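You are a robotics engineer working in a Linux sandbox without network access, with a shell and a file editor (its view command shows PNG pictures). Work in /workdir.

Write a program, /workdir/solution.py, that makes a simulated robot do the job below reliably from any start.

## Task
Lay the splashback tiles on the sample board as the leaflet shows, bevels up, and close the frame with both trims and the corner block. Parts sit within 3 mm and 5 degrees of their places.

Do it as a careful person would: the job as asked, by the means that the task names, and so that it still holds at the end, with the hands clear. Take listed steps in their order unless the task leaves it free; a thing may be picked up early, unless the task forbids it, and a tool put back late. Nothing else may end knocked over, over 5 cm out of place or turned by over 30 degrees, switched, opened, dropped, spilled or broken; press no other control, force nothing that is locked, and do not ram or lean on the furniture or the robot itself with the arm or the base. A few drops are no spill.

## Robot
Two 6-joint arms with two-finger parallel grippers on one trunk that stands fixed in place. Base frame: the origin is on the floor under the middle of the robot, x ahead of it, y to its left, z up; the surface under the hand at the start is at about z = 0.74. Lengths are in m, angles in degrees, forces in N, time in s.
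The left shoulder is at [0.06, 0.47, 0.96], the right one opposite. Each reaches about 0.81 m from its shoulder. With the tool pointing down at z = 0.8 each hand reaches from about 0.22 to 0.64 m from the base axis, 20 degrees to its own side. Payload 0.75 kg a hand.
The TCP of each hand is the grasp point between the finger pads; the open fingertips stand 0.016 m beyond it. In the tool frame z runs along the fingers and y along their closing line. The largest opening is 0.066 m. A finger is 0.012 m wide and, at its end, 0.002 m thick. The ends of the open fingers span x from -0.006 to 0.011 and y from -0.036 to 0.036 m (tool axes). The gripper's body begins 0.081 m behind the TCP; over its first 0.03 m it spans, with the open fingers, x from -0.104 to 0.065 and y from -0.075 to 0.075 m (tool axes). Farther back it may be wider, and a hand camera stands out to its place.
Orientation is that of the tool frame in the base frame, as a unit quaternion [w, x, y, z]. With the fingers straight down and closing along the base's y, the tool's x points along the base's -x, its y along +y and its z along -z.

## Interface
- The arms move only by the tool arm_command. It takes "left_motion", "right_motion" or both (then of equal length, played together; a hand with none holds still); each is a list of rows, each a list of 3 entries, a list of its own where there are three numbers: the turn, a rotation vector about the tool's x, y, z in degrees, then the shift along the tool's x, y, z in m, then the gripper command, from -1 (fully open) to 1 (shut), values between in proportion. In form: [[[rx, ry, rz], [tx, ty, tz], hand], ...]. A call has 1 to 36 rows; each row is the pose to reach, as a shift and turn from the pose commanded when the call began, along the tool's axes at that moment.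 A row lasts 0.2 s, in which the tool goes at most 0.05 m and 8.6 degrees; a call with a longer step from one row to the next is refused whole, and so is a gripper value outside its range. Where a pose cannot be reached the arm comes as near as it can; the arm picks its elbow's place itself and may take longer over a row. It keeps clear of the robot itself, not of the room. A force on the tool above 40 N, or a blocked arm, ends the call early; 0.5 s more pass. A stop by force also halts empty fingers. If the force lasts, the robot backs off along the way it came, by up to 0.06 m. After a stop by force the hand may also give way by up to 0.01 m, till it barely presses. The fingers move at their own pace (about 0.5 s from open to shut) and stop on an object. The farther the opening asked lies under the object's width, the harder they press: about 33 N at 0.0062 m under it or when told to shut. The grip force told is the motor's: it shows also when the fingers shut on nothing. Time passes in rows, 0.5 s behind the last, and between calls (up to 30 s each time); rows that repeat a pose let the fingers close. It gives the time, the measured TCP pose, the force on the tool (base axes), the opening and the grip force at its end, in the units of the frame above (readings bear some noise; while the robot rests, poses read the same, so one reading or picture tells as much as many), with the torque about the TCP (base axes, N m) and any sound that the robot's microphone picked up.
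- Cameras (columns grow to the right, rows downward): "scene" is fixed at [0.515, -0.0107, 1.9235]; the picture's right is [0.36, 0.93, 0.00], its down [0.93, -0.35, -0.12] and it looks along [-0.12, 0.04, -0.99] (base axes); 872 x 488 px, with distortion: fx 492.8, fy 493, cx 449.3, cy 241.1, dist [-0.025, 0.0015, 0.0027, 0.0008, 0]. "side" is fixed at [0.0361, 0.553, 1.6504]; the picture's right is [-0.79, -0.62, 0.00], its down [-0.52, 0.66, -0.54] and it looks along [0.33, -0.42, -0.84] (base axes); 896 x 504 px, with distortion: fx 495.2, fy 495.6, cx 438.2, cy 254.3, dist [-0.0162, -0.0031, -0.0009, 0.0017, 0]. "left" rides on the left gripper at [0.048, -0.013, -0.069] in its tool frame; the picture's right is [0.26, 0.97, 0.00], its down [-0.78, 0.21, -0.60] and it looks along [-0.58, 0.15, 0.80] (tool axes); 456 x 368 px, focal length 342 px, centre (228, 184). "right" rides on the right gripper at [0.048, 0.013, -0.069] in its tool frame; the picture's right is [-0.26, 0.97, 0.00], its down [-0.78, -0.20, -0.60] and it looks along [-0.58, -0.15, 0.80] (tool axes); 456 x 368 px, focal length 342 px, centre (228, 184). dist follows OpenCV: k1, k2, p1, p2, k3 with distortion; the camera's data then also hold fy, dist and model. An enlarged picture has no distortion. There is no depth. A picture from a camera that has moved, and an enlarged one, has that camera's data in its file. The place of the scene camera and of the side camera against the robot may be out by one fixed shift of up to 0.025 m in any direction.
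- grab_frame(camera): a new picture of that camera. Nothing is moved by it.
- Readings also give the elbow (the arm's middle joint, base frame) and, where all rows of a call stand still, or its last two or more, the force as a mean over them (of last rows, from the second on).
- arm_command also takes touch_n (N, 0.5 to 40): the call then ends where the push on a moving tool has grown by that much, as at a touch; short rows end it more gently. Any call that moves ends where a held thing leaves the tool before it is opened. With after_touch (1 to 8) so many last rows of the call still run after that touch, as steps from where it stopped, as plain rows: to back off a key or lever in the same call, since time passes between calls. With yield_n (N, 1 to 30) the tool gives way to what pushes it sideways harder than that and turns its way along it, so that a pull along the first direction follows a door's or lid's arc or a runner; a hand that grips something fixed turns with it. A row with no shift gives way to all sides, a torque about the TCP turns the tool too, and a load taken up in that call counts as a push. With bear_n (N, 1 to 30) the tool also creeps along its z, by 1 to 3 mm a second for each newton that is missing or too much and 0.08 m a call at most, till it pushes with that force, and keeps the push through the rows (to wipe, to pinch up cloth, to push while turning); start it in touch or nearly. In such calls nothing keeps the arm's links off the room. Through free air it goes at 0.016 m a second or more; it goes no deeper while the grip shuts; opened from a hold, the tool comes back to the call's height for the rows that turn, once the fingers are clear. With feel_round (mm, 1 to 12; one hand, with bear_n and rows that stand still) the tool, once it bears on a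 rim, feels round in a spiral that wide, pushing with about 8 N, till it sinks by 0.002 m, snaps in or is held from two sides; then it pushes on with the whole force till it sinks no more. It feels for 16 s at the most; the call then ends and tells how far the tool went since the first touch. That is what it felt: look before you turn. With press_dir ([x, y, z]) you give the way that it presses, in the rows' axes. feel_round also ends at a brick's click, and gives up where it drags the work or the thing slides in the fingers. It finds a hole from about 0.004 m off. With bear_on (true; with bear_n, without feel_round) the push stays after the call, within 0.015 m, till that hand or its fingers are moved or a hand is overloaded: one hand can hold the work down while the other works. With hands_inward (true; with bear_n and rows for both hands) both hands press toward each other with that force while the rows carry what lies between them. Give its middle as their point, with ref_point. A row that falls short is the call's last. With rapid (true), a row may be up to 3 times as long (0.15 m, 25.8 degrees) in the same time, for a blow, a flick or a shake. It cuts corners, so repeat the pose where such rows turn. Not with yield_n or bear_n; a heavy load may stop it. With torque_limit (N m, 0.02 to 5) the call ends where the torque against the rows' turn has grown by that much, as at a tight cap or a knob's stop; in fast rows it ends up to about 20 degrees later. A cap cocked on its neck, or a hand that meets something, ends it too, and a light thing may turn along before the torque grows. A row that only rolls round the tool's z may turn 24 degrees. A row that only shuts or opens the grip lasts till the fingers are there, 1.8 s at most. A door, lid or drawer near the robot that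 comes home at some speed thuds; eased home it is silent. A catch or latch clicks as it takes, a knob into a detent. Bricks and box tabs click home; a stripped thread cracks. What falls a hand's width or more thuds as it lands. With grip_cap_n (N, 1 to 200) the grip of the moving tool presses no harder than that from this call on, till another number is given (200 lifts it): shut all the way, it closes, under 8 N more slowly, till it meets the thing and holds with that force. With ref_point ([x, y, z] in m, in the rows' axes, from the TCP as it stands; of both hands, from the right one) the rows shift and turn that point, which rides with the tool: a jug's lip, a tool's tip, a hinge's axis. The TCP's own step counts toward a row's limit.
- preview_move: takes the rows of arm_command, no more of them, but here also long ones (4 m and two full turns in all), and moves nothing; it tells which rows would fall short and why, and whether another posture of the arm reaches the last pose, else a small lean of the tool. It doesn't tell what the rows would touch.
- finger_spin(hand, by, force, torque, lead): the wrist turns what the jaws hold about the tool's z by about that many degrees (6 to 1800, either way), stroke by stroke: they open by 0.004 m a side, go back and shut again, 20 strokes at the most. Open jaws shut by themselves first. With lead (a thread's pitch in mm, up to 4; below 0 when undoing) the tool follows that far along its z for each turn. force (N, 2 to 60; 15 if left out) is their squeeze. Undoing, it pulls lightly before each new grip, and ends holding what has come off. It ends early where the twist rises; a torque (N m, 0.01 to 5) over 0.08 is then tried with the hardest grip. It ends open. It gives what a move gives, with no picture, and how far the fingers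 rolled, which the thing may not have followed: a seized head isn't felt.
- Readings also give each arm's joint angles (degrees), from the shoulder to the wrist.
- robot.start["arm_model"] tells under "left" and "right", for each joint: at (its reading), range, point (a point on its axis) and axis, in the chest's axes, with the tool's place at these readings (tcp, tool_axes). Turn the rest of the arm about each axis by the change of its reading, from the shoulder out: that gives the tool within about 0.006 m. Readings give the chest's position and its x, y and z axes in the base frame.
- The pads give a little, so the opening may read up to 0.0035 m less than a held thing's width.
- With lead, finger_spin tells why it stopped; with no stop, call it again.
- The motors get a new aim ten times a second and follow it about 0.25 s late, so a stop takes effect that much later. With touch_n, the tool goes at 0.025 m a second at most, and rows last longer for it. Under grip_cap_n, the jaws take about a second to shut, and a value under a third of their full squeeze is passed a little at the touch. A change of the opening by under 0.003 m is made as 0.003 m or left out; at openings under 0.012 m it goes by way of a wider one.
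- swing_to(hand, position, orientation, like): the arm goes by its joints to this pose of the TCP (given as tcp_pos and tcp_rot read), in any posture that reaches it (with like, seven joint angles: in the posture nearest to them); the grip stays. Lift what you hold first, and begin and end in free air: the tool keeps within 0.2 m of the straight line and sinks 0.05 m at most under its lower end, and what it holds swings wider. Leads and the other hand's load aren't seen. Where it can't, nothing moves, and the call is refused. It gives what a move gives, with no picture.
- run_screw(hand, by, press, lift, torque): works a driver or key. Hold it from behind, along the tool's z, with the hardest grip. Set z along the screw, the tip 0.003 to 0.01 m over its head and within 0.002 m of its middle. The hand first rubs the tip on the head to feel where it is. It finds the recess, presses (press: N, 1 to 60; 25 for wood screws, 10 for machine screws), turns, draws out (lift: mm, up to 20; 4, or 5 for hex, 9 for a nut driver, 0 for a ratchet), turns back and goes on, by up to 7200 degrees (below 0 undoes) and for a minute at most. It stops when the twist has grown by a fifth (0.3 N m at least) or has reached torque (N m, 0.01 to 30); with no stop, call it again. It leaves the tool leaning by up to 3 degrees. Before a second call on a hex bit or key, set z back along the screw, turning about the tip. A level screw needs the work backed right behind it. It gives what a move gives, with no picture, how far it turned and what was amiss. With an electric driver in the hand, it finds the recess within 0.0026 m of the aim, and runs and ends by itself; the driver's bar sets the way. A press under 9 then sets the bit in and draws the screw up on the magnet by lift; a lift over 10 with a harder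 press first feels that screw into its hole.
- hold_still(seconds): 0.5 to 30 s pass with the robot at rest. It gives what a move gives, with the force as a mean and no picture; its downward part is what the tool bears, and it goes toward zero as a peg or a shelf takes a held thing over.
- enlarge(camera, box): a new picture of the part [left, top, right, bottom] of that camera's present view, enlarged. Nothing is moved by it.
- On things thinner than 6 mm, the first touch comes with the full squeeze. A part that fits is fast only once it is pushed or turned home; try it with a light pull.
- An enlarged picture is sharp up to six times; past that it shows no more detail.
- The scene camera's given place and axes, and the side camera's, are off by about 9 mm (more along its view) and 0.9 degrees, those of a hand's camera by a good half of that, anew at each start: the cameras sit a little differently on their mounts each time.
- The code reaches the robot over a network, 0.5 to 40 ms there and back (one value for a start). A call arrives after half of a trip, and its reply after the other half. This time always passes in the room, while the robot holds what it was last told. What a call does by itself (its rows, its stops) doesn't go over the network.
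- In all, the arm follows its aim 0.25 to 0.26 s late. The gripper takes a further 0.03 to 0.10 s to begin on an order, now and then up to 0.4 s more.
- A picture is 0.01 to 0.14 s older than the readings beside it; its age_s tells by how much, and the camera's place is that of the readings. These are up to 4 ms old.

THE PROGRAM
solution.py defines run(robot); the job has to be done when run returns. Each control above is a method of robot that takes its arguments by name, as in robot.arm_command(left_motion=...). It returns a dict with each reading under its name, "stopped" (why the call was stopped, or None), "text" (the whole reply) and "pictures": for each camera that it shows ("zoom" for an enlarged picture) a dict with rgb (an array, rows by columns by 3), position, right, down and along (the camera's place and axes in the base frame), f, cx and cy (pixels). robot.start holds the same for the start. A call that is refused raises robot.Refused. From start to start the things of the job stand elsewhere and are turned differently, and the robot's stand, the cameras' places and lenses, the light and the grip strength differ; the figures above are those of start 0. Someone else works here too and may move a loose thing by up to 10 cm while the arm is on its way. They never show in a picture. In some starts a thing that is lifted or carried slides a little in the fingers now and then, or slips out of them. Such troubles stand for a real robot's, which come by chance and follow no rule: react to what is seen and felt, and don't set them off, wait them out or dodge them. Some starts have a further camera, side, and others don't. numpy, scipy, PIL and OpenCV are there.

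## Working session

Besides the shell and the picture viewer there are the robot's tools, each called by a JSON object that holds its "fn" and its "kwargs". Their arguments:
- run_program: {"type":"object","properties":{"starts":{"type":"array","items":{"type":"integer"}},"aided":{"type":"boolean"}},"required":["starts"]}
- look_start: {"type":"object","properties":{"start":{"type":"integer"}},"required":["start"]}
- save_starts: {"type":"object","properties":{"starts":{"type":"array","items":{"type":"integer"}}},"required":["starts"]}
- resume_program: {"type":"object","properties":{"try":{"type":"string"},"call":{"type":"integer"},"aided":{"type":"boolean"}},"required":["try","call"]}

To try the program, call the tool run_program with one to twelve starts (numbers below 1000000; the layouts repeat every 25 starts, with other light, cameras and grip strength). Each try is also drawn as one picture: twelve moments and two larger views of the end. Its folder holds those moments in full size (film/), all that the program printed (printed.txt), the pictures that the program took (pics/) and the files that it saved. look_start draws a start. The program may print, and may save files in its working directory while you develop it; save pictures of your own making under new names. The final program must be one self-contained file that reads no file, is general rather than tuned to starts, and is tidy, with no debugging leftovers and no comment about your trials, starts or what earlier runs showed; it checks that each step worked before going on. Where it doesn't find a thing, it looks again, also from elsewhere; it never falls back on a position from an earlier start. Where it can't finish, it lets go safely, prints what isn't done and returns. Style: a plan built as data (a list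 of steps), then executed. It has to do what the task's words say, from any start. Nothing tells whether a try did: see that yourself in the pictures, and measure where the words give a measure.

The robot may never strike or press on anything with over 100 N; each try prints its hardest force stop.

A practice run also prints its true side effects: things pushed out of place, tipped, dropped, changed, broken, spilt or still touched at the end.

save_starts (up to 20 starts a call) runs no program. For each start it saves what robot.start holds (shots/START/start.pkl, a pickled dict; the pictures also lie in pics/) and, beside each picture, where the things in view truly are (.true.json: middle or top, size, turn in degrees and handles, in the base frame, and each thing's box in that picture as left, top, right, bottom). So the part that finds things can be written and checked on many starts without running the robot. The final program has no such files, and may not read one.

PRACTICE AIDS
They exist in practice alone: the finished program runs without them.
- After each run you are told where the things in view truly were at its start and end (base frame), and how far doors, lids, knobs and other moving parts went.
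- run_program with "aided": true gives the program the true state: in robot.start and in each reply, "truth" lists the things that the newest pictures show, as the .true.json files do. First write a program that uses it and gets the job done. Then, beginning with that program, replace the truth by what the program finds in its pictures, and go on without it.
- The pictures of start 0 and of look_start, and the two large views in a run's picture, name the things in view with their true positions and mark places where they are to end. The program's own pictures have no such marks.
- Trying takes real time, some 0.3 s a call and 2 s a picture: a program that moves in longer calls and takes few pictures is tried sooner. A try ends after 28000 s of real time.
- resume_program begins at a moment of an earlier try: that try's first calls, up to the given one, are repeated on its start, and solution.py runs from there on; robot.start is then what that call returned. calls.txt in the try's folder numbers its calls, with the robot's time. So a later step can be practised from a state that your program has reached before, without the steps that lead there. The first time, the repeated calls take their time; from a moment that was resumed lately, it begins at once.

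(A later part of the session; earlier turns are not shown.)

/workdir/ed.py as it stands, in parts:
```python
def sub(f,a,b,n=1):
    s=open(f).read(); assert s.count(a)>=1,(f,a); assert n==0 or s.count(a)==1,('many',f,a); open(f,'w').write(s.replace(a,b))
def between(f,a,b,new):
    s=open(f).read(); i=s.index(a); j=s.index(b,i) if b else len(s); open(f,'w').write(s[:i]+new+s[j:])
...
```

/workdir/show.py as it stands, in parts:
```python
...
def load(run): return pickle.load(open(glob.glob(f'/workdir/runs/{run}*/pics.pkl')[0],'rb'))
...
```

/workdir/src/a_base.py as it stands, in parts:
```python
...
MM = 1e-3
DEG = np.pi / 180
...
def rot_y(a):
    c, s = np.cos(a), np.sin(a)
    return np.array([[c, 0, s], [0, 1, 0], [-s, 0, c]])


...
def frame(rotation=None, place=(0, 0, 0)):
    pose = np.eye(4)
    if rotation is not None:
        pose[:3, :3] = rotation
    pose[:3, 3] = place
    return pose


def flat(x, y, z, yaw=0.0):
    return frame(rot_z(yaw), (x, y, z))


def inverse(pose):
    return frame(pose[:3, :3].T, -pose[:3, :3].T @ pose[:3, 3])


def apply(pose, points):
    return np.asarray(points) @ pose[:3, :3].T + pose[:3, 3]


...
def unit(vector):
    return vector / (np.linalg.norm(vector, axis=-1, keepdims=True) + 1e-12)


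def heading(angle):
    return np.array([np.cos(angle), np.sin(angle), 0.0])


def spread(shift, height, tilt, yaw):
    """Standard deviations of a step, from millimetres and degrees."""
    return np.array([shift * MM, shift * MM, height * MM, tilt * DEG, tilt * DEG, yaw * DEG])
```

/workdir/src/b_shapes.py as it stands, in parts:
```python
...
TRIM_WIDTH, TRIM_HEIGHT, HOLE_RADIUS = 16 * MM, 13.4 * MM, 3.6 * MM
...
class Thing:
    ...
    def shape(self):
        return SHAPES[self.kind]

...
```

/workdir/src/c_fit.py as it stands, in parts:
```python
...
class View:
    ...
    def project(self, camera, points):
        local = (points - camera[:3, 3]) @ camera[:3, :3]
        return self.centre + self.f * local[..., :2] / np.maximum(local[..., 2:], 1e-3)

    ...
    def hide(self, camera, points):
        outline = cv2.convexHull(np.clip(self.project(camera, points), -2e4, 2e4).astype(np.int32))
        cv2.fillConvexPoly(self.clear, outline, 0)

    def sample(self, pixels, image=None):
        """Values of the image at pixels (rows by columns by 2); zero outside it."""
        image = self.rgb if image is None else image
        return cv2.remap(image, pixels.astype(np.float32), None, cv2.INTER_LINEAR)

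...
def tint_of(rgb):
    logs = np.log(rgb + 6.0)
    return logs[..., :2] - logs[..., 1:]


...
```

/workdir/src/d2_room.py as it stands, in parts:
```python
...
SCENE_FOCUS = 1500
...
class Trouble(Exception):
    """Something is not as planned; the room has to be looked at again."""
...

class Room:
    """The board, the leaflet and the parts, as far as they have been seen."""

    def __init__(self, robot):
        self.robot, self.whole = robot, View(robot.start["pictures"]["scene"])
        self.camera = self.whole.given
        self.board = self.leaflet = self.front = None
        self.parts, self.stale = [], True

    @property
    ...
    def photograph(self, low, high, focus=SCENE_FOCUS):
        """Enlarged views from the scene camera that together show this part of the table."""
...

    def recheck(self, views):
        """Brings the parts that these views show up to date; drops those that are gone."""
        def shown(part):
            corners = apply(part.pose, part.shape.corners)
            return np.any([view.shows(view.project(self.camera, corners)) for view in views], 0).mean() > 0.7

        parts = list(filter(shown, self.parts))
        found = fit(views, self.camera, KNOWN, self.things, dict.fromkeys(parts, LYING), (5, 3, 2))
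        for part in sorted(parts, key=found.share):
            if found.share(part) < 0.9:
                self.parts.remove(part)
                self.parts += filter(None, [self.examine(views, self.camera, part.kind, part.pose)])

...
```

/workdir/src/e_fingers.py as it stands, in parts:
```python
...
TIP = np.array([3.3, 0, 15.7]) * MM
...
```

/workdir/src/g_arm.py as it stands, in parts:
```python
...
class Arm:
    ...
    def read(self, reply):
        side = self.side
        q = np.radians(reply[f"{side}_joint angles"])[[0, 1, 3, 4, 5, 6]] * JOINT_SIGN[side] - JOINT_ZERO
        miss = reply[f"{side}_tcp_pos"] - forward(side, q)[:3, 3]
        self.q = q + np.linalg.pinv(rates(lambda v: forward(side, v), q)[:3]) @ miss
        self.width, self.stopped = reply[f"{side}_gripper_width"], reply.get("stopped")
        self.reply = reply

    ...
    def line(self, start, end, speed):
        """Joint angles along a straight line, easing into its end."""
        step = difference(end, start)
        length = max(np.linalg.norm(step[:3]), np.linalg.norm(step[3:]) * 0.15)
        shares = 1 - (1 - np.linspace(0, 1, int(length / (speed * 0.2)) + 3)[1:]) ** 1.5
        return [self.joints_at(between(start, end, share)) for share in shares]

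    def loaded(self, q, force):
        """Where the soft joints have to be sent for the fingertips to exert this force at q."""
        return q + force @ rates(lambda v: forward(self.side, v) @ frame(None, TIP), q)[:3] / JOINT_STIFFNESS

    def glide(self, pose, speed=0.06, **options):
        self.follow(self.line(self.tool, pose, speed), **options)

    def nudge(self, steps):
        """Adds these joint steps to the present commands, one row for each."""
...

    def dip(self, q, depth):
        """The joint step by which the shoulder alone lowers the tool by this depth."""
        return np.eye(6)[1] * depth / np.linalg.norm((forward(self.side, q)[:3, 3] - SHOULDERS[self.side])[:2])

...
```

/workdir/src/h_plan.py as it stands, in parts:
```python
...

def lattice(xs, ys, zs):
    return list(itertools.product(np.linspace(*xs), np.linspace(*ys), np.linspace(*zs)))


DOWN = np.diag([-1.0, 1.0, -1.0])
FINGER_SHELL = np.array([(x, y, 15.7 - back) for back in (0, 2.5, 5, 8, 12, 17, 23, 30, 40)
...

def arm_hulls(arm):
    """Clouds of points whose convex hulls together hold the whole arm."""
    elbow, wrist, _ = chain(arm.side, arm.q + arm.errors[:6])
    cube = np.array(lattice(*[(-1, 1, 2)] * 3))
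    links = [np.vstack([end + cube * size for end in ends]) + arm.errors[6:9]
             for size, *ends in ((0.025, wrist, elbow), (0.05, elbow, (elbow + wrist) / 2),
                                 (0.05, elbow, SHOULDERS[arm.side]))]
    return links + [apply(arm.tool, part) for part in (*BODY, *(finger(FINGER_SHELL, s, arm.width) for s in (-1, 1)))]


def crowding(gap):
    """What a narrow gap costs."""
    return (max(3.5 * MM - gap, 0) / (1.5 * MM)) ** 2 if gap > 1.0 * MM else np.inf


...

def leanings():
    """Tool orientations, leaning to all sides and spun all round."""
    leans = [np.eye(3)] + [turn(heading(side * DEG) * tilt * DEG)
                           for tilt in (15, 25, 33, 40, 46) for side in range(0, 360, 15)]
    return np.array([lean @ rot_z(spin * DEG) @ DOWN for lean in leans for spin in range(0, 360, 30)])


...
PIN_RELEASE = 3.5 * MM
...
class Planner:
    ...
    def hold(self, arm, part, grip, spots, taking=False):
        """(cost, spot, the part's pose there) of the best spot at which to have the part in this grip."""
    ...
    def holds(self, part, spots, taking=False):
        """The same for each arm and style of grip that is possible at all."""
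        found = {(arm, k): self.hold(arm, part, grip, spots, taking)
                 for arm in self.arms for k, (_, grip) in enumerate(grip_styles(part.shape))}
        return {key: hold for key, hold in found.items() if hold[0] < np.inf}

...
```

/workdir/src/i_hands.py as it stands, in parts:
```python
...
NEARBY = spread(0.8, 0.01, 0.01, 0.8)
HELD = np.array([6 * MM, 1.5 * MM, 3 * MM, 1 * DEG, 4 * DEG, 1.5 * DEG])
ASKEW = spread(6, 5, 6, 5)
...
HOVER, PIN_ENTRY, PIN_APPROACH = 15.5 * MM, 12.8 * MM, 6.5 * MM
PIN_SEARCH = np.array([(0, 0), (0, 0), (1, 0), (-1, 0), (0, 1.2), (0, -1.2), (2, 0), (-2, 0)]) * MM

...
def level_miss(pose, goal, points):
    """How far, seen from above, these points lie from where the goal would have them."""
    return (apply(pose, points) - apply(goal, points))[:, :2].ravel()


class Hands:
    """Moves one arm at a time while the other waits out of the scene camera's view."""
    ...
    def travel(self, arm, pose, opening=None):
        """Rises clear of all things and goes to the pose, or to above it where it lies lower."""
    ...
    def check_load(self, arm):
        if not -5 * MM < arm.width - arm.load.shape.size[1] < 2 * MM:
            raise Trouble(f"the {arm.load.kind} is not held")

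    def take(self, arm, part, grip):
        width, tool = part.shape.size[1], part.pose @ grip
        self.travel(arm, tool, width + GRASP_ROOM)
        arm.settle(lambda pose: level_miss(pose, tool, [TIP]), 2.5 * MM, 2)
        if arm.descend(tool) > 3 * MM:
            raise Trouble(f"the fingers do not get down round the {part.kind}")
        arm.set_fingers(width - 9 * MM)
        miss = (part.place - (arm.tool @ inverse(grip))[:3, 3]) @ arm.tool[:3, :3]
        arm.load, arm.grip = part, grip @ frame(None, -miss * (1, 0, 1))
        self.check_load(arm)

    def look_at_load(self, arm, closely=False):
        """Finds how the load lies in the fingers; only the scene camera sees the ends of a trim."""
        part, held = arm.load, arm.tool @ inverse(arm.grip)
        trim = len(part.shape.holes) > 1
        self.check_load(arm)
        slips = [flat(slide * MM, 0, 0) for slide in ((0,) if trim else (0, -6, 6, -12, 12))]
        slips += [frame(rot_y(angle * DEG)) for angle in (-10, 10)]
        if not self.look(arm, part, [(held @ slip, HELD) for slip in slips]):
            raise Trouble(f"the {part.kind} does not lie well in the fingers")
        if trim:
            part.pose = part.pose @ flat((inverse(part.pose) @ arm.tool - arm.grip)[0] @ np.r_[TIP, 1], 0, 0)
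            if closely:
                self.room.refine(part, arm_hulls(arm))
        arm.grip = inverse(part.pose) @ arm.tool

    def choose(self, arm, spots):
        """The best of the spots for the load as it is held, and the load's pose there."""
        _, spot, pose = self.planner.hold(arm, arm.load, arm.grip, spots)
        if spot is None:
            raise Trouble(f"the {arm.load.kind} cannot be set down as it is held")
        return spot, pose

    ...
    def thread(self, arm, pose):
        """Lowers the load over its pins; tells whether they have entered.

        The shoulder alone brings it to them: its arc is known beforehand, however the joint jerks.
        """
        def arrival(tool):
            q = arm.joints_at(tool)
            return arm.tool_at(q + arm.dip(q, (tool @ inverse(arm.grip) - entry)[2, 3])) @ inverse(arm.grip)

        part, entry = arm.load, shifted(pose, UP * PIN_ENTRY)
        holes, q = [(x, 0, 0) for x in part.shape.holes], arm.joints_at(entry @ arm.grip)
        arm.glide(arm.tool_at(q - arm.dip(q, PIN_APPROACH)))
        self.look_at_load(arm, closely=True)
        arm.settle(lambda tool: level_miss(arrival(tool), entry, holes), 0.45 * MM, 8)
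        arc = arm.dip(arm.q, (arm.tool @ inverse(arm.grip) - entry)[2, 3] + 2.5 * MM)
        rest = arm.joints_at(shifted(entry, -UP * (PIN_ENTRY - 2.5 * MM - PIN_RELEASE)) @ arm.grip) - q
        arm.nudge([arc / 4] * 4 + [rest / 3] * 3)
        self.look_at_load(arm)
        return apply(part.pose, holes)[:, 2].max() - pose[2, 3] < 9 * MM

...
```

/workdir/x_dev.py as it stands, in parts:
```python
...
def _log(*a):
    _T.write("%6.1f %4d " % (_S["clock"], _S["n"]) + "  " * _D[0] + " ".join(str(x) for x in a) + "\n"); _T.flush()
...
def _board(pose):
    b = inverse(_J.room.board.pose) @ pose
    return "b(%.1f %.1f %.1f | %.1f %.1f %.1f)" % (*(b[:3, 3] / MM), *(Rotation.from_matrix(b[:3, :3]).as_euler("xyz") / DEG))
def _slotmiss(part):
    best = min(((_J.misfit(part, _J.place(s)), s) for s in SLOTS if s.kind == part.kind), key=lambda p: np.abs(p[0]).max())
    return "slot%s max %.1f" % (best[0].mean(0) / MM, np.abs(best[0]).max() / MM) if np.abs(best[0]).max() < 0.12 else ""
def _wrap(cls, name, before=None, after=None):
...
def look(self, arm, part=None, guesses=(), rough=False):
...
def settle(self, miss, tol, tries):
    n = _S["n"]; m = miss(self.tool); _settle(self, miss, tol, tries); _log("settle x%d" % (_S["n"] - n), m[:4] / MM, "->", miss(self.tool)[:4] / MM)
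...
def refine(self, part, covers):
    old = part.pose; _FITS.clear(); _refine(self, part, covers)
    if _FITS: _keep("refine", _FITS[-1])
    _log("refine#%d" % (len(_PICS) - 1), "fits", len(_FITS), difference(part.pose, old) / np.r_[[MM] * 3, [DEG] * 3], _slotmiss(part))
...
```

```bash
cd /workdir && cat src/j_job.py x_dev.py x_exp.py x_pins.py t26.py mk.sh tr.sh
```

```text
# ---------------------------------------------------------------- the plan

PITCH = 49.5 * MM
# Tiles are aimed a little toward the fixed trims, which leaves the loose trims room.
SNUG = np.array([1.2, 0.7]) * MM


@dataclass(frozen=True)
class Slot:
    """A part's place in the board's frame."""
    kind: str
    x: float
    y: float
    yaw: float
    where: str

    def __str__(self):
        return f"the {self.kind} {self.where}"


@dataclass(frozen=True)
class Step:
    action: str
    slots: tuple = ()
    aside: float = 0.0


def tile_row(number, *kinds):
    """The slots of a row, from left to right; rows count from the far trim."""
    slots, left = [], 3 * PITCH - SPAN / 2
    for kind in kinds:
        length = PITCH if kind == "half tile" else 2 * PITCH
        slots.append(Slot(kind, (2.5 - number) * PITCH - DEPTH / 2, left - length / 2, 90 * DEG,
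                          f"in row {number}, place {len(slots) + 1}"))
        left -= length
    return tuple(slots)


ROWS = (tile_row(1, "black tile", "black tile", "black tile"),
        tile_row(2, "half tile", "grey tile", "grey tile", "half tile"),
        tile_row(3, "black tile", "green tile", "black tile"),
        tile_row(4, "half tile", "grey tile", "grey tile", "half tile"))
FRAME = (Slot("corner block", NEAR_LINE, RIGHT_LINE, 0.0, "on the corner pin"),
         Slot("long trim", NEAR_LINE, -SPAN / 2, 90 * DEG, "on the near pins"),
         Slot("short trim", -DEPTH / 2, RIGHT_LINE, 0.0, "on the right pins"))
SLOTS = sum(ROWS, ()) + FRAME

# The pins leave no room to bring the last row's right half tile in last: it goes in early and a
# little aside, and the check of the row pushes it home.
PLAN = [Step("prepare"),
        *(step for row in ROWS[:3] for step in (*(Step("lay", (slot,)) for slot in row), Step("check", row))),
        Step("lay", ROWS[3][:1]),
        Step("lay", ROWS[3][3:], aside=-3.7 * MM),
        Step("lay", ROWS[3][1:2]),
        Step("lay", ROWS[3][2:3]),
        Step("check", sum(ROWS, ())),
        *(Step("pin", (slot,)) for slot in FRAME),
        Step("check", SLOTS)]


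# ---------------------------------------------------------------- doing it

class Job:
    """Each action works from what the room is known to hold, so it can be begun again after trouble."""

    def __init__(self, robot):
        self.room = Room(robot)
        self.hands = Hands(robot, self.room)
        self.planner = self.hands.planner

    def place(self, slot, offset=(0, 0)):
        return self.room.board.pose @ flat(slot.x + offset[0], slot.y + offset[1], SLAB, slot.yaw)

    def misfit(self, part, pose):
        """How far each corner lies from where this pose would have it, in the board's axes."""
        pose = min((pose @ turned for turned in part.shape.turns), key=lambda p: -p[:3, 0] @ part.pose[:3, 0])
        return (apply(part.pose, part.shape.corners) - apply(pose, part.shape.corners)) @ self.room.board.pose[:3, :3]

    def fills(self, part, slot, tolerance):
        misfit = self.misfit(part, self.place(slot))
        return part.kind == slot.kind and np.linalg.norm(misfit.mean(0)) < tolerance and np.abs(misfit).max() < 7 * MM

    def unfinished(self, slots):
        return [slot for slot in slots if not any(self.fills(part, slot, 3 * MM) for part in self.room.parts)]

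    def survey(self, part=None):
        """Takes the arms out of the way and looks at the whole table, or at a part and, if it is there, the board."""
        for arm in self.hands.arms:
            self.hands.park(arm)
        if part is None:
            return self.room.survey()
        points = apply(part.pose, part.shape.corners)
        if self.room.support(part.place) > TABLE_Z:
            return self.room.survey(np.vstack([points, [self.place(slot)[:3, 3] for slot in SLOTS]]))
        return self.room.survey(np.vstack([points - 0.03, points + 0.03]))

    def candidates(self, slot):
        """The parts that are free to go into the slot, the nearest first."""
        def free():
            return [part for part in self.room.parts if part.kind == slot.kind
                    and not any(self.fills(part, other, 6 * MM) for other in SLOTS if other != slot)]

        if self.room.stale or not free():
            self.survey()
        if not free():
            raise Trouble(f"no {slot.kind} is seen")
        parts = sorted(free(), key=lambda part: np.linalg.norm(part.place - self.place(slot)[:3, 3]))
        return parts[:1] if self.room.support(parts[0].place) > TABLE_Z else parts

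    def fetch(self, parts, spots):
        """Carries one of the parts on its way, or drags one to where it can be taken."""
        carry = self.planner.carry(parts, spots)
        if carry:
            self.hands.carry(carry)
            return self.survey(carry.part)
        strokes = {part: self.planner.drag(part, spots) for part in parts}
        stroke = cheapest(filter(None, strokes.values()))
        if stroke is None:
            raise Trouble(f"no {parts[0].kind} can be reached")
        part = next(part for part in parts if strokes[part] is stroke)
        self.hands.inspect(stroke.arm, part, stroke.start[:3, :3])
        stroke = self.planner.drag(part, spots) or stroke
        self.hands.bear_on(stroke)
        part.pose = shifted(part.pose, stroke.shift)
        return self.survey(part)

    def prepare(self, step):
        self.survey()
        for arm in self.hands.arms[::-1]:
            if not arm.calibrated:
                self.hands.calibrate(arm)

    def lay(self, step):
        """Brings a tile near its slot and pushes it home; tells whether anything had to be moved."""
        slot, = step.slots
        goal, nudges = self.place(slot, SNUG + (0, step.aside)), 0
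        for moves in range(20):
            tile, *_ = tiles = self.candidates(slot)
            misfit = self.misfit(tile, goal) / MM
            off = np.abs(misfit.mean(0)[:2])
            near = np.abs(misfit).max() < 4.5 and self.room.rests(tile)
            if near and (nudges == 4 or (misfit[:, :2] > (-1.6, -1.1)).all() and misfit[:, 1].max() < 1.7):
                return moves > 0
            push = self.planner.push(tile, goal, 0.4 * MM * nudges) if off.min() < 15 and off.max() < 115 else None
            if push:
                self.hands.push(tile, *push)
                self.survey(tile)
                nudges += near
            elif near:
                return moves > 0
            else:
                self.fetch(tiles, self.planner.staging(tile, goal))
        raise Trouble(f"{slot} does not go home")

    def pin(self, step):
        """Sets a trim or the block on its pins and presses it down, which tells whether it is seated."""
        slot, = step.slots
        for _ in range(10):
            part, = self.candidates(slot)
            if np.abs(self.misfit(part, self.place(slot))).max() > 2.5 * MM:
                self.fetch([part], [Spot(0, self.place(slot), pinned=True)])
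                continue
            heights = []
            for hole in part.shape.holes:
                stroke = self.planner.press(part, [(1 - share, share * hole) for share in (0.85, 0.6, 0.3, 0)], 0 * UP)
                if stroke is None:
                    raise Trouble(f"{slot} cannot be pressed")
                heights.append(self.hands.bear_on(stroke))
            if max(heights) < 2.2 * MM:
                return True
            part.pose = shifted(part.pose, UP * max(np.mean(heights), 3 * MM))
        raise Trouble(f"{slot} does not go down")

    def check(self, step):
        """Looks at the whole table from above, and puts right what is amiss in these slots."""
        for _ in range(3):
            self.survey()
            amiss = [self.lay(Step("lay", (slot,))) for slot in step.slots if slot not in FRAME]
            amiss += [self.pin(Step("pin", (slot,))) for slot in self.unfinished(step.slots) if slot in FRAME]
            if not any(amiss):
                break

    def let_go(self):
        """Sets down whatever is still held, on a free place if it can, and takes the hands away."""
        for arm in self.hands.arms:
            if arm.busy and arm.calibrated:
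                try:
                    self.hands.travel(arm, arm.tool)
                    arm.swing(arm.aim)
                    if arm.load:
                        self.hands.check_load(arm)
                        self.hands.put_aside(arm)
                except Trouble as trouble:
                    print(f"While letting go: {trouble}.")
                arm.load = None
            self.hands.park(arm)
        self.room.stale = True

    def do(self, step):
        """Does a step, beginning it again from a new look after trouble; tells whether that worked."""
        for _ in range(6):
            try:
                getattr(self, step.action)(step)
                return True
            except Trouble as trouble:
                print(f"Trouble: {trouble}.")
                self.let_go()
        return False


def run(robot):
    job = Job(robot)
    all(job.do(step) for step in PLAN)
    job.let_go()
    left = job.unfinished(SLOTS) if job.room.board else SLOTS
    print("Not done: " + "; ".join(map(str, left)) + "." if left else "All tiles are laid and the frame is closed.")


# ======== development logging (not part of the final program)
import pickle, time, traceback, builtins
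_MAXCALLS, _MAXTROUBLES = 1100, 4
_T = open("trace.txt", "w"); _D = [0]; _PICS = []; _S = {"clock": 0.0, "truth": [], "n": 0}
np.set_printoptions(precision=1, suppress=True, linewidth=200)
def _log(*a):
    _T.write("%6.1f %4d " % (_S["clock"], _S["n"]) + "  " * _D[0] + " ".join(str(x) for x in a) + "\n"); _T.flush()
def print(*a):
    builtins.print("[%.0f s, call %d]" % (_S["clock"], _S["n"]), *a); _log("PRINT", *a); _S["troubles"] = _S.get("troubles", 0) + 1
class _Robot:
    def __init__(s, r): s.r = r; s.start = r.start; s.Refused = r.Refused; _S["truth"] = r.start.get("truth", [])
    def __getattr__(s, name):
        def call(**k):
            _S["n"] += 1
            if _S["n"] > _MAXCALLS or _S.get("troubles", 0) > _MAXTROUBLES: raise KeyError("dev abort")
            r = getattr(s.r, name)(**k)
            _S["clock"] = r.get("clock", _S["clock"])
            if r.get("truth"): _S["truth"] = r["truth"]
            if name in ("arm_command", "swing_to"):
                odd = [l for l in r["text"].split("\n") if ":" not in l[:22] or l.startswith(("sound", "stopped", "note"))]
                odd = [l for l in odd if l.strip() and not l.startswith(("left_", "right_", "chest", "clock", "left joints allow", "right joints allow"))]
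                if odd: _log("TEXT", odd)
            return r
        return call
def _board(pose):
    b = inverse(_J.room.board.pose) @ pose
    return "b(%.1f %.1f %.1f | %.1f %.1f %.1f)" % (*(b[:3, 3] / MM), *(Rotation.from_matrix(b[:3, :3]).as_euler("xyz") / DEG))
def _slotmiss(part):
    best = min(((_J.misfit(part, _J.place(s)), s) for s in SLOTS if s.kind == part.kind), key=lambda p: np.abs(p[0]).max())
    return "slot%s max %.1f" % (best[0].mean(0) / MM, np.abs(best[0]).max() / MM) if np.abs(best[0]).max() < 0.12 else ""
def _wrap(cls, name, before=None, after=None):
    old = getattr(cls, name)
    def new(self, *a, **k):
        if before: _log(name.upper(), before(self, *a, **k))
        _D[0] += 1
        try: r = old(self, *a, **k)
        except Trouble as t:
            _log("!! trouble in", name, t); raise
        finally: _D[0] -= 1
        if after: _log(name + ":", after(self, r, *a, **k))
        return r
    setattr(cls, name, new)
def _tilt(p): return "tilt %.0f" % np.degrees(np.arccos(min(1, -p[2, 2])))
def _miss(arm, pose): return "miss %s rot %s F %s" % ((apply(arm.tool, TIP) - apply(pose, TIP)) / MM, difference(arm.tool, pose)[3:] / DEG, np.array(arm.reply[arm.side + "_contact_force"]))
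def _overlay(view, camera, things):
    im = np.ascontiguousarray(view.rgb[..., ::-1]).astype(np.uint8); raw = cv2.imencode(".jpg", im, [1, 93])[1]
    return raw, view.clear.copy() if view.clear.size < 2e5 else None
_FITS = []
_fit = fit
def fit(views, camera, covariance, things, doubts, *a, **k):
    before = [(t.kind, t.pose.copy()) for t in things]
    f = _fit(views, camera, covariance, things, doubts, *a, **k)
    _FITS.append((views, camera, covariance, before, [(t.kind, t.pose.copy()) for t in things], f, things)); del _FITS[:-12]
    return f
def _keep(tag, entry):
    views, camera, covariance, before, after, f, things = entry
    for v in views[:12]:
        _PICS.append(dict(extra=_S.get("extra"), tag=tag, n=_S["n"], jpg=cv2.imencode(".jpg", v.rgb[..., ::-1].astype(np.uint8), [1, 95])[1], clear=cv2.imencode(".png", v.clear)[1], f=v.f, centre=v.centre, given=v.given,
                          camera0=camera, covariance=covariance, camera=f.camera, before=before, after=after))
_look = Hands.look
def look(self, arm, part=None, guesses=(), rough=False):
    _FITS.clear(); tool = arm.tool; ok = "raised"; _S["extra"] = (arm.mount, arm.width, arm.side)
    try:
        ok = _look(self, arm, part, guesses, rough); return ok
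    finally:
        if _FITS:
            e = max(_FITS, key=lambda e: e[5].matched[e[6][-1]].sum()); f, things = e[5], e[6]
            _keep("look %s %s" % (arm.side, ok), e if ok is True else _FITS[0])
            d = difference(arm.tool, tool)
            _log("look#%d" % (len(_PICS) - 1), ok, "fits", len(_FITS), "share %.2f of %d" % (f.share(*things), sum(v.sum() for v in f.stations.values())), "tool moved", (apply(arm.tool, TIP) - apply(tool, TIP)) / MM, d[3:] / DEG,
                 *([part.kind, f.matched[things[-1]], f.stations[things[-1]], "vs guess", difference(part.pose, guesses[0][0]) / np.r_[[MM] * 3, [DEG] * 3], _board(part.pose), _slotmiss(part)] if part else []),
                 "refuted", [t.kind for t in things if f.refutes(t)] or "")
Hands.look = look
_wrap(Job, "do", lambda s, step: (step.action, [str(x) for x in step.slots][:1]))
_wrap(Job, "let_go", lambda s: "")
_wrap(Hands, "carry", lambda s, p: "%s %s %s cost %.1f %s off %.0f spots %d" % (p.arm.side, p.part.kind, p.part.place / MM, p.cost, _tilt(p.grip), apply(p.grip, TIP)[0] / MM, len(p.spots)))
_wrap(Hands, "take", lambda s, a, p, g: "", lambda s, r, a, p, g: "width %.1f %s" % (a.width / MM, _miss(a, p.pose @ g)))
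_wrap(Hands, "put", lambda s, a, sp: "")
_wrap(Hands, "push", lambda s, t, st, ah, ex: "%s %s shift %s %s cost %.1f expect %s" % (st.arm.side, t.kind, st.shift / MM, _tilt(st.start), st.cost, _slotmiss(Thing(t.kind, ex))))
_wrap(Hands, "bear_on", lambda s, st: "%s at %s shift %s %s" % (st.arm.side, st.start[:3, 3] / MM, st.shift / MM, _tilt(st.start)), lambda s, r, st: "height %.1f" % (r / MM))
_wrap(Hands, "calibrate", lambda s, a: a.side, lambda s, r, a: "errors %s %s" % (a.errors[:6] / DEG, a.errors[6:9] / MM))
_wrap(Hands, "park", None)
_wrap(Arm, "glide", None, lambda s, r, pose, *a, **k: _miss(s, pose))
_settle = Arm.settle
def settle(self, miss, tol, tries):
    n = _S["n"]; m = miss(self.tool); _settle(self, miss, tol, tries); _log("settle x%d" % (_S["n"] - n), m[:4] / MM, "->", miss(self.tool)[:4] / MM)
Arm.settle = settle
_wrap(Arm, "descend", None, lambda s, r, pose: _miss(s, pose))
_wrap(Hands, "thread", None, lambda s, r, a, pose: r)
_wrap(Hands, "set_down", None, lambda s, r, a, pose: r)
_wrap(Arm, "set_fingers", None, lambda s, r, o: "asked %.1f width %.1f force %s" % (o / MM, s.width / MM, s.reply[s.side + "_gripper_force"]))
def _laid(s):
    out = []
    for k, slot in enumerate(SLOTS):
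        for p in s.parts:
            m = _J.misfit(p, _J.place(slot)) / MM
            if p.kind == slot.kind and np.abs(m.mean(0)).max() < 20:
                out.append("%d:%.1f,%.1f" % (k, *m.mean(0)[:2]) + ("/%.1f" % (wrap(yaw_of(p.pose) - yaw_of(_J.place(slot)), p.shape.period) / DEG)))
    return " ".join(out)
def _surveyed(s, r, *a):
    _FITS and _PICS.extend(dict(tag="survey", n=_S["n"], jpg=cv2.imencode(".jpg", v.rgb[..., ::-1].astype(np.uint8), [1, 95])[1], clear=cv2.imencode(".png", v.clear)[1], f=v.f, centre=v.centre, given=v.given,
                 camera0=s.camera, camera=s.camera, before=None, after=[(t.kind, t.pose.copy()) for t in s.things]) for v in r)
    pickle.dump((s.camera, s.leaflet, s.front, [(t.kind, t.pose) for t in s.things], [(a.mount, a.errors, a.doubt, a.edges, a.calibrated) for a in _J.hands.arms]), open("state%04d.pkl" % _S["n"], "wb"))
    return "pics to #%d; %d parts, missing %s; laid: %s" % (len(_PICS) - 1, len(s.parts), [k for k in STOCK if s.missing(k)], _laid(s))
_wrap(Room, "survey", None, _surveyed)
_refine = Room.refine
def refine(self, part, covers):
    old = part.pose; _FITS.clear(); _refine(self, part, covers)
    if _FITS: _keep("refine", _FITS[-1])
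    _log("refine#%d" % (len(_PICS) - 1), "fits", len(_FITS), difference(part.pose, old) / np.r_[[MM] * 3, [DEG] * 3], _slotmiss(part))
Room.refine = refine
_Job = Job
def Job(robot):
    global _J
    _J = _Job(robot); return _J
_run = run
def run(robot):
    t0 = time.process_time()
    try: _run(_Robot(robot))
    except Exception:
        builtins.print(traceback.format_exc()[-700:] if 'dev abort' not in traceback.format_exc() else 'dev abort')
    finally:
        pickle.dump(_PICS, open("pics.pkl", "wb")); builtins.print("cpu %.0f s" % (time.process_time() - t0))
# window of the insertion: many attempts with known offsets
PLAN = [PLAN[0], *PLAN[-4:-1]]
_put = Hands.put
def put(self, arm, spots):
    part = arm.load
    if len(part.shape.holes) < 2: return _put(self, arm, spots)
    spot, pose = self.choose(arm, spots)
    for k, off in enumerate([(0,0),(.7,0),(-.7,0),(1.4,0),(-1.4,0),(2.1,0),(-2.1,0),(0,.8),(0,-.8),(0,1.6),(0,-1.6),(0,2.4),(0,-2.4),(0,0),(0,0)]):
        self.travel(arm, pose @ arm.grip); self.look_at_load(arm)
        ok = self.thread(arm, pose @ flat(off[0]*MM, off[1]*MM, 0))
        _log("EXP", part.kind, off, ok, _board(part.pose), _slotmiss(part), arm.reply[arm.side+"_contact_force"])
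    return _put(self, arm, spots)
Hands.put = put
PLAN = [PLAN[0], *PLAN[-4:-1]]
from show import *
def find_hole(view, camera, pose):
    """The middle, in this pose's axes, of the dark disc in oak that lies near its origin; None if it is hidden."""
    offsets = np.array(lattice((-14, 14, 113), (-4, 4, 33), (0, 0, 1))) * MM
    ring = np.array([heading(a) for a in np.arange(16) * np.pi / 8])
    inner, outer, wood = (view.sample(view.project(camera, apply(pose, offsets[:, None] + ring * (HOLE_RADIUS + more * MM))))
                          for more in (-0.7, 0.7, 1.8))
    contrast = np.log((outer.sum(-1) + 20) / (inner.sum(-1) + 20))
    contrast = np.minimum(contrast, 1.0) * (tint_of(wood)[..., 0] > 0.15)
    best = np.argmax(contrast.sum(1))
    return offsets[best], (contrast[best] > 0.25).sum(), contrast[best].mean()
L=load('018')
for n,e in enumerate(L):
    if e['tag']=='refine':
        h=L[n-1]; tool=h['camera']@inverse(h['extra'][0]); kind,pose=h['after'][-1]; v=view_of(e)
        r=[find_hole(v,e['camera'],pose@flat(x,0,TRIM_HEIGHT)) for x in SHAPES[kind].holes]
        rel=inverse(tool)@pose
        P=[apply(rel,np.array((x,0,TRIM_HEIGHT))+a[0]) for x,a in zip(SHAPES[kind].holes,r)]
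        if n%8<4: print(n,kind[:5],*['%s %2d %.2f'%(a[0][:2]/MM,a[1],a[2]) for a in r],'tool y of holes %.1f %.1f'%(P[0][1]/MM,P[1][1]/MM),'hand est y %.1f z %.1f yaw %.1f roll %.1f'%(rel[1,3]/MM,rel[2,3]/MM,rel[1,0]/DEG,rel[1,2]/DEG))
cd /workdir; cat src/*.py x_dev.py "$@" > solution.py; python3 -m py_compile solution.py
# tr.sh RUN [pattern] : filtered trace
grep -v "joints allow a turn about the tool's z of: \[[-0-9., ]*\]\"\]$" runs/$1*/trace.txt | grep -E "${2:-.}" | sed -E 's/ +/ /g; s/\[ /[/g; s/refuted $//; s/tool moved/tm/; s/ fits 1//' 
```

```bash
cd /workdir && cat ed.py && cat > /tmp/e.py <<'EOF'
import sys; sys.path.insert(0,'/workdir')
from ed import *
between(R, '    def refine(self, part, covers):', '    def recheck(self, views):', '''    def refine(self, trim):
        """Improves a held trim's pose by those of its holes that the arm does not hide."""
        rows, misses = [np.diag(1 / np.array([6 * MM, 0.5 * MM, 0.25 * DEG]))], [np.zeros(3)]
        for x in trim.shape.holes:
            mouth = trim.pose @ flat(x, 0, TRIM_HEIGHT)
            view, *_ = self.photograph(mouth[:2, 3] - 0.01, mouth[:2, 3] + 0.01, 2 * SCENE_FOCUS)
            offset = find_hole(view, self.camera, mouth)
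            if offset is not None:
                rows.append(np.array([(1, 0, 0), (0, 1, x)]) / (0.3 * MM))
                misses.append(offset / (0.3 * MM))
        along, across, yaw = np.linalg.lstsq(np.vstack(rows), np.concatenate(misses), rcond=None)[0]
        trim.pose = trim.pose @ flat(along, across, 0, yaw)

''')
sub(R, '''class Room:
''', '''def find_hole(view, camera, pose):
    """The middle, in this pose's axes, of the dark disc in oak near its origin; None if it is hidden."""
    offsets = np.array(lattice((-14, 14, 113), (-4, 4, 33), (0, 0, 1))) * MM
    ring = np.array([heading(angle) for angle in np.arange(16) * np.pi / 8])
    inner, outer, wood = (view.sample(view.project(camera, apply(pose, offsets[:, None] + ring * radius)))
                          for radius in HOLE_RADIUS + np.array([-0.7, 0.7, 1.8]) * MM)
    contrast = np.minimum(np.log((outer.sum(-1) + 20) / (inner.sum(-1) + 20)), 1) * (tint_of(wood)[..., 0] > 0.15)
    best = np.argmax(contrast.sum(1))
    return offsets[best, :2] if (contrast[best] > 0.25).sum() >= 13 else None


class Room:
''')
sub(P, '''def lattice(xs, ys, zs):
    return list(itertools.product(np.linspace(*xs), np.linspace(*ys), np.linspace(*zs)))


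''', '')
sub(A, '''def spread(shift''', '''def lattice(xs, ys, zs):
    return list(itertools.product(np.linspace(*xs), np.linspace(*ys), np.linspace(*zs)))


def spread(shift''')
between(P, 'def arm_hulls(arm):', 'def crowding(gap):', '')
sub(P, '''def leanings():''', '''def squared(grip):
    """The grip as the pads make it: the thing midway between them, its width along their closing line."""
    held = inverse(grip)
    along, across = unit(held[:3, 0] * (1, 0, 1)), np.array([0, np.sign(held[1, 1]), 0])
    return inverse(frame(np.c_[along, across, np.cross(along, across)], held[:3, 3] * (1, 0, 1)))


def leanings():''')
sub(P, 'self.hold(arm, part, grip, spots, taking)\n', 'self.hold(arm, part, grip if taking else squared(grip), spots, taking)\n')
sub(H, 'arm.load, arm.grip = part, grip @ frame(None, -miss * (1, 0, 1))', 'arm.load, arm.grip = part, squared(grip @ frame(None, -miss))')
sub(H, 'HELD = np.array([6 * MM, 1.5 * MM, 3 * MM, 1 * DEG, 4 * DEG, 1.5 * DEG])', 'HELD = np.array([6 * MM, 0.3 * MM, 3 * MM, 0.3 * DEG, 4 * DEG, 0.15 * DEG])')
between(H, '    def look_at_load(self, arm, closely=False):', '    def choose(self, arm, spots):', '''    def look_at_load(self, arm, closely=False):
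        """Finds how the load lies in the fingers; only the scene camera tells how far along a trim is held."""
        part, grip = arm.load, squared(arm.grip)
        trim = len(part.shape.holes) > 1
        self.check_load(arm)
        slips = [flat(slide * MM, 0, 0) for slide in ((0,) if trim else (0, -6, 6, -12, 12))]
        slips += [frame(rot_y(angle * DEG)) for angle in (-10, 10)]
        if not self.look(arm, part, [(arm.tool @ inverse(grip) @ slip, HELD) for slip in slips]):
            raise Trouble(f"the {part.kind} does not lie well in the fingers")
        if trim:
            part.pose = part.pose @ flat((inverse(part.pose) @ arm.tool - grip)[0] @ np.r_[TIP, 1], 0, 0)
            if closely:
                self.room.refine(part)
        arm.grip = inverse(part.pose) @ arm.tool

''')
between(H, '        arm.settle(lambda tool: level_miss(arrival(tool), entry, holes), 0.45 * MM, 8)', '    def put(self, arm, spots):', '''        arm.settle(lambda tool: level_miss(arrival(tool), entry, holes), 0.8 * MM, 5)
        aimed = (arm.tool @ inverse(arm.grip) - pose)[2, 3]
        for height, along, across, spin in THREADING:
            arm.nudge([arm.dip(arm.q, aimed - height) / 4] * 4)
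            aimed = height
            if (arm.tool @ inverse(arm.grip) - pose)[2, 3] < PIN_RELEASE + 1.2 * MM:
                break
            arm.rock(pose[:3, :2] @ (along, across), spin)
        arm.glide(arm.tool, free=False)
        self.look_at_load(arm)
        return apply(part.pose, holes)[:, 2].max() - pose[2, 3] < 8 * MM

''')
sub(H, 'PIN_SEARCH = ', '''# Heights to which a load is sent on its pins, each with the forces along and across it, and the turn, that rock it there.
THREADING = np.array([(8, 3, 0, 0), (6, 0, 0, 1.5), (5, 0, 3, 0), (2.5, 4, 0, 0), (1, 0, 0, 1.5)]) * (MM, 1, 1, DEG)
PIN_SEARCH = ''')
sub(G, '    def dip(self, q, depth):', '''    def rock(self, force, spin):
        """Exerts this force and turns the hand by this angle, one way and then the other."""
        swing = (self.loaded(self.q, force) - self.q) * (1, 0, 0, 1, 1, 1) + np.eye(6)[5] * spin
        self.nudge(np.outer(np.diff(np.sin(np.linspace(0, 2 * np.pi, 17))), swing))

    def dip(self, q, depth):''')
EOF
python3 /tmp/e.py && python3 - <<'EOF'
import re
s=open('/workdir/x_dev.py').read()
a=s.index('_refine = Room.refine'); b=s.index('_Job = Job')
s=s[:a]+'''_find_hole = find_hole
def find_hole(v, camera, pose):
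    r = _find_hole(v, camera, pose)
    _PICS.append(dict(tag="hole", n=_S["n"], jpg=cv2.imencode(".jpg", v.rgb[..., ::-1].astype(np.uint8), [1, 95])[1], clear=cv2.imencode(".png", v.clear)[1], f=v.f, centre=v.centre, given=v.given,
                 camera0=camera, camera=camera, before=None, after=[(t.kind, t.pose.copy()) for t in _J.room.things]))
    _log("hole#%d" % (len(_PICS) - 1), None if r is None else r / MM); return r
_wrap(Room, "refine", None, lambda s, r, p: _slotmiss(p))
def _held(s): return (_slotmiss(Thing(s.load.kind, s.tool @ inverse(s.grip))) + " " + _board(s.tool @ inverse(s.grip)) + " F %s" % np.array(s.reply[s.side + "_contact_force"])) if s.load else ""
_wrap(Arm, "rock", lambda s, f, sp: _held(s), lambda s, r, f, sp: _held(s))
'''+s[b:]
open('/workdir/x_dev.py','w').write(s)
open('/workdir/x_exp.py','w').write('''# window of the insertion: many attempts with known offsets
PLAN = [PLAN[0], *PLAN[-4:-1]]
_put = Hands.put
def put(self, arm, spots):
    part = arm.load
    if len(part.shape.holes) < 2 or not spots[0].pinned: return _put(self, arm, spots)
    spot, pose = self.choose(arm, spots)
    for k, off in enumerate([(0,0),(1,0),(-1,0),(2,0),(-2,0),(0,1.2),(0,-1.2),(0,2.4),(0,-2.4),(0,0)]):
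        self.travel(arm, pose @ arm.grip); self.look_at_load(arm)
        ok = self.thread(arm, pose @ flat(off[0]*MM, off[1]*MM, 0))
        _log("EXP", part.kind, off, ok, _board(part.pose), _slotmiss(part), arm.reply[arm.side+"_contact_force"])
    return _put(self, arm, spots)
Hands.put = put
''')
EOF
bash mk.sh x_exp.py
```

```text
def sub(f,a,b,n=1):
    s=open(f).read(); assert s.count(a)>=1,(f,a); assert n==0 or s.count(a)==1,('many',f,a); open(f,'w').write(s.replace(a,b))
def between(f,a,b,new):
    s=open(f).read(); i=s.index(a); j=s.index(b,i) if b else len(s); open(f,'w').write(s[:i]+new+s[j:])
A,B,C,D1,R,E,K,G,P,H,J=['/workdir/src/'+n+'.py' for n in 'a_base b_shapes c_fit d1_find d2_room e_fingers f_kin g_arm h_plan i_hands j_job'.split()]
```

{"fn": "run_program", "kwargs": {"starts": [0]}}

```text
start 0: the program ran to its end; ended at 926 s after 633 calls; force stops 0; side effects: panel side is still touched; picture: runs/019_start0/film.png
truly, at the start (base frame, m): black tile middle [0.401, 0.487, 0.745], turned 167.0 degrees; black tile middle [0.432, 0.247, 0.745], turned 84.0 degrees; black tile middle [0.524, -0.291, 0.745], turned -160.0 degrees; grey half tile middle [0.411, -0.275, 0.745], turned -2.0 degrees; grey tile middle [0.325, 0.184, 0.745], turned -112.0 degrees; grey tile middle [0.535, 0.343, 0.745], turned -84.0 degrees; grey half tile middle [0.418, -0.362, 0.745], turned -116.0 degrees; black tile middle [0.649, 0.209, 0.745], turned 28.0 degrees; green tile middle [0.415, -0.502, 0.745], turned -83.0 degrees; black tile middle [0.635, 0.335, 0.745], turned 125.0 degrees; grey half tile middle [0.336, -0.31, 0.745], turned -144.0 degrees; grey tile middle [0.428, 0.36, 0.745], turned 3.0 degrees; grey tile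 middle [0.541, 0.201, 0.745], turned -99.0 degrees; grey half tile middle [0.677, -0.339, 0.745], turned -143.0 degrees; short oak trim middle [0.61, -0.38, 0.747], turned -90.0 degrees; long oak trim middle [0.308, -0.065, 0.747], turned -89.0 degrees
truly, at the end (base frame, m): black tile middle [0.401, 0.487, 0.745], turned 167.0 degrees; black tile middle [0.432, 0.247, 0.745], turned 84.0 degrees; black tile middle [0.524, -0.291, 0.745], turned -160.0 degrees; grey half tile middle [0.411, -0.275, 0.745], turned -2.0 degrees; grey tile middle [0.325, 0.184, 0.745], turned -112.0 degrees; grey tile middle [0.535, 0.343, 0.745], turned -84.0 degrees; grey half tile middle [0.418, -0.362, 0.745], turned -116.0 degrees; black tile middle [0.649, 0.209, 0.745], turned 28.0 degrees; green tile middle [0.415, -0.502, 0.745], turned -83.0 degrees; black tile middle [0.635, 0.335, 0.745], turned 125.0 degrees; grey half tile middle [0.336, -0.31, 0.745], turned -144.0 degrees; grey tile middle [0.428, 0.36, 0.745], turned 3.0 degrees; grey tile middle [0.541, 0.201, 0.745], turned -99.0 degrees; grey half tile middle [0.677, -0.339, 0.745], turned -143.0 degrees; short oak trim middle [0.515, -0.209, 0.767], turned -179.0 degrees; long oak trim middle [0.407, -0.05, 0.759], turned -90.0 degrees
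[87 s, call 48] Trouble: the corner block is not held.
[90 s, call 50] While letting go: the corner block is not held.
[381 s, call 249] Trouble: the right arm was stopped: stopped in row 7 (right hand): the held thing left the tool; the commanded pose is now the measured one.
[383 s, call 251] While letting go: the long trim is not held.
[926 s, call 633] Trouble: the short trim does not lie well in the fingers.
dev abort
cpu 35 s
```

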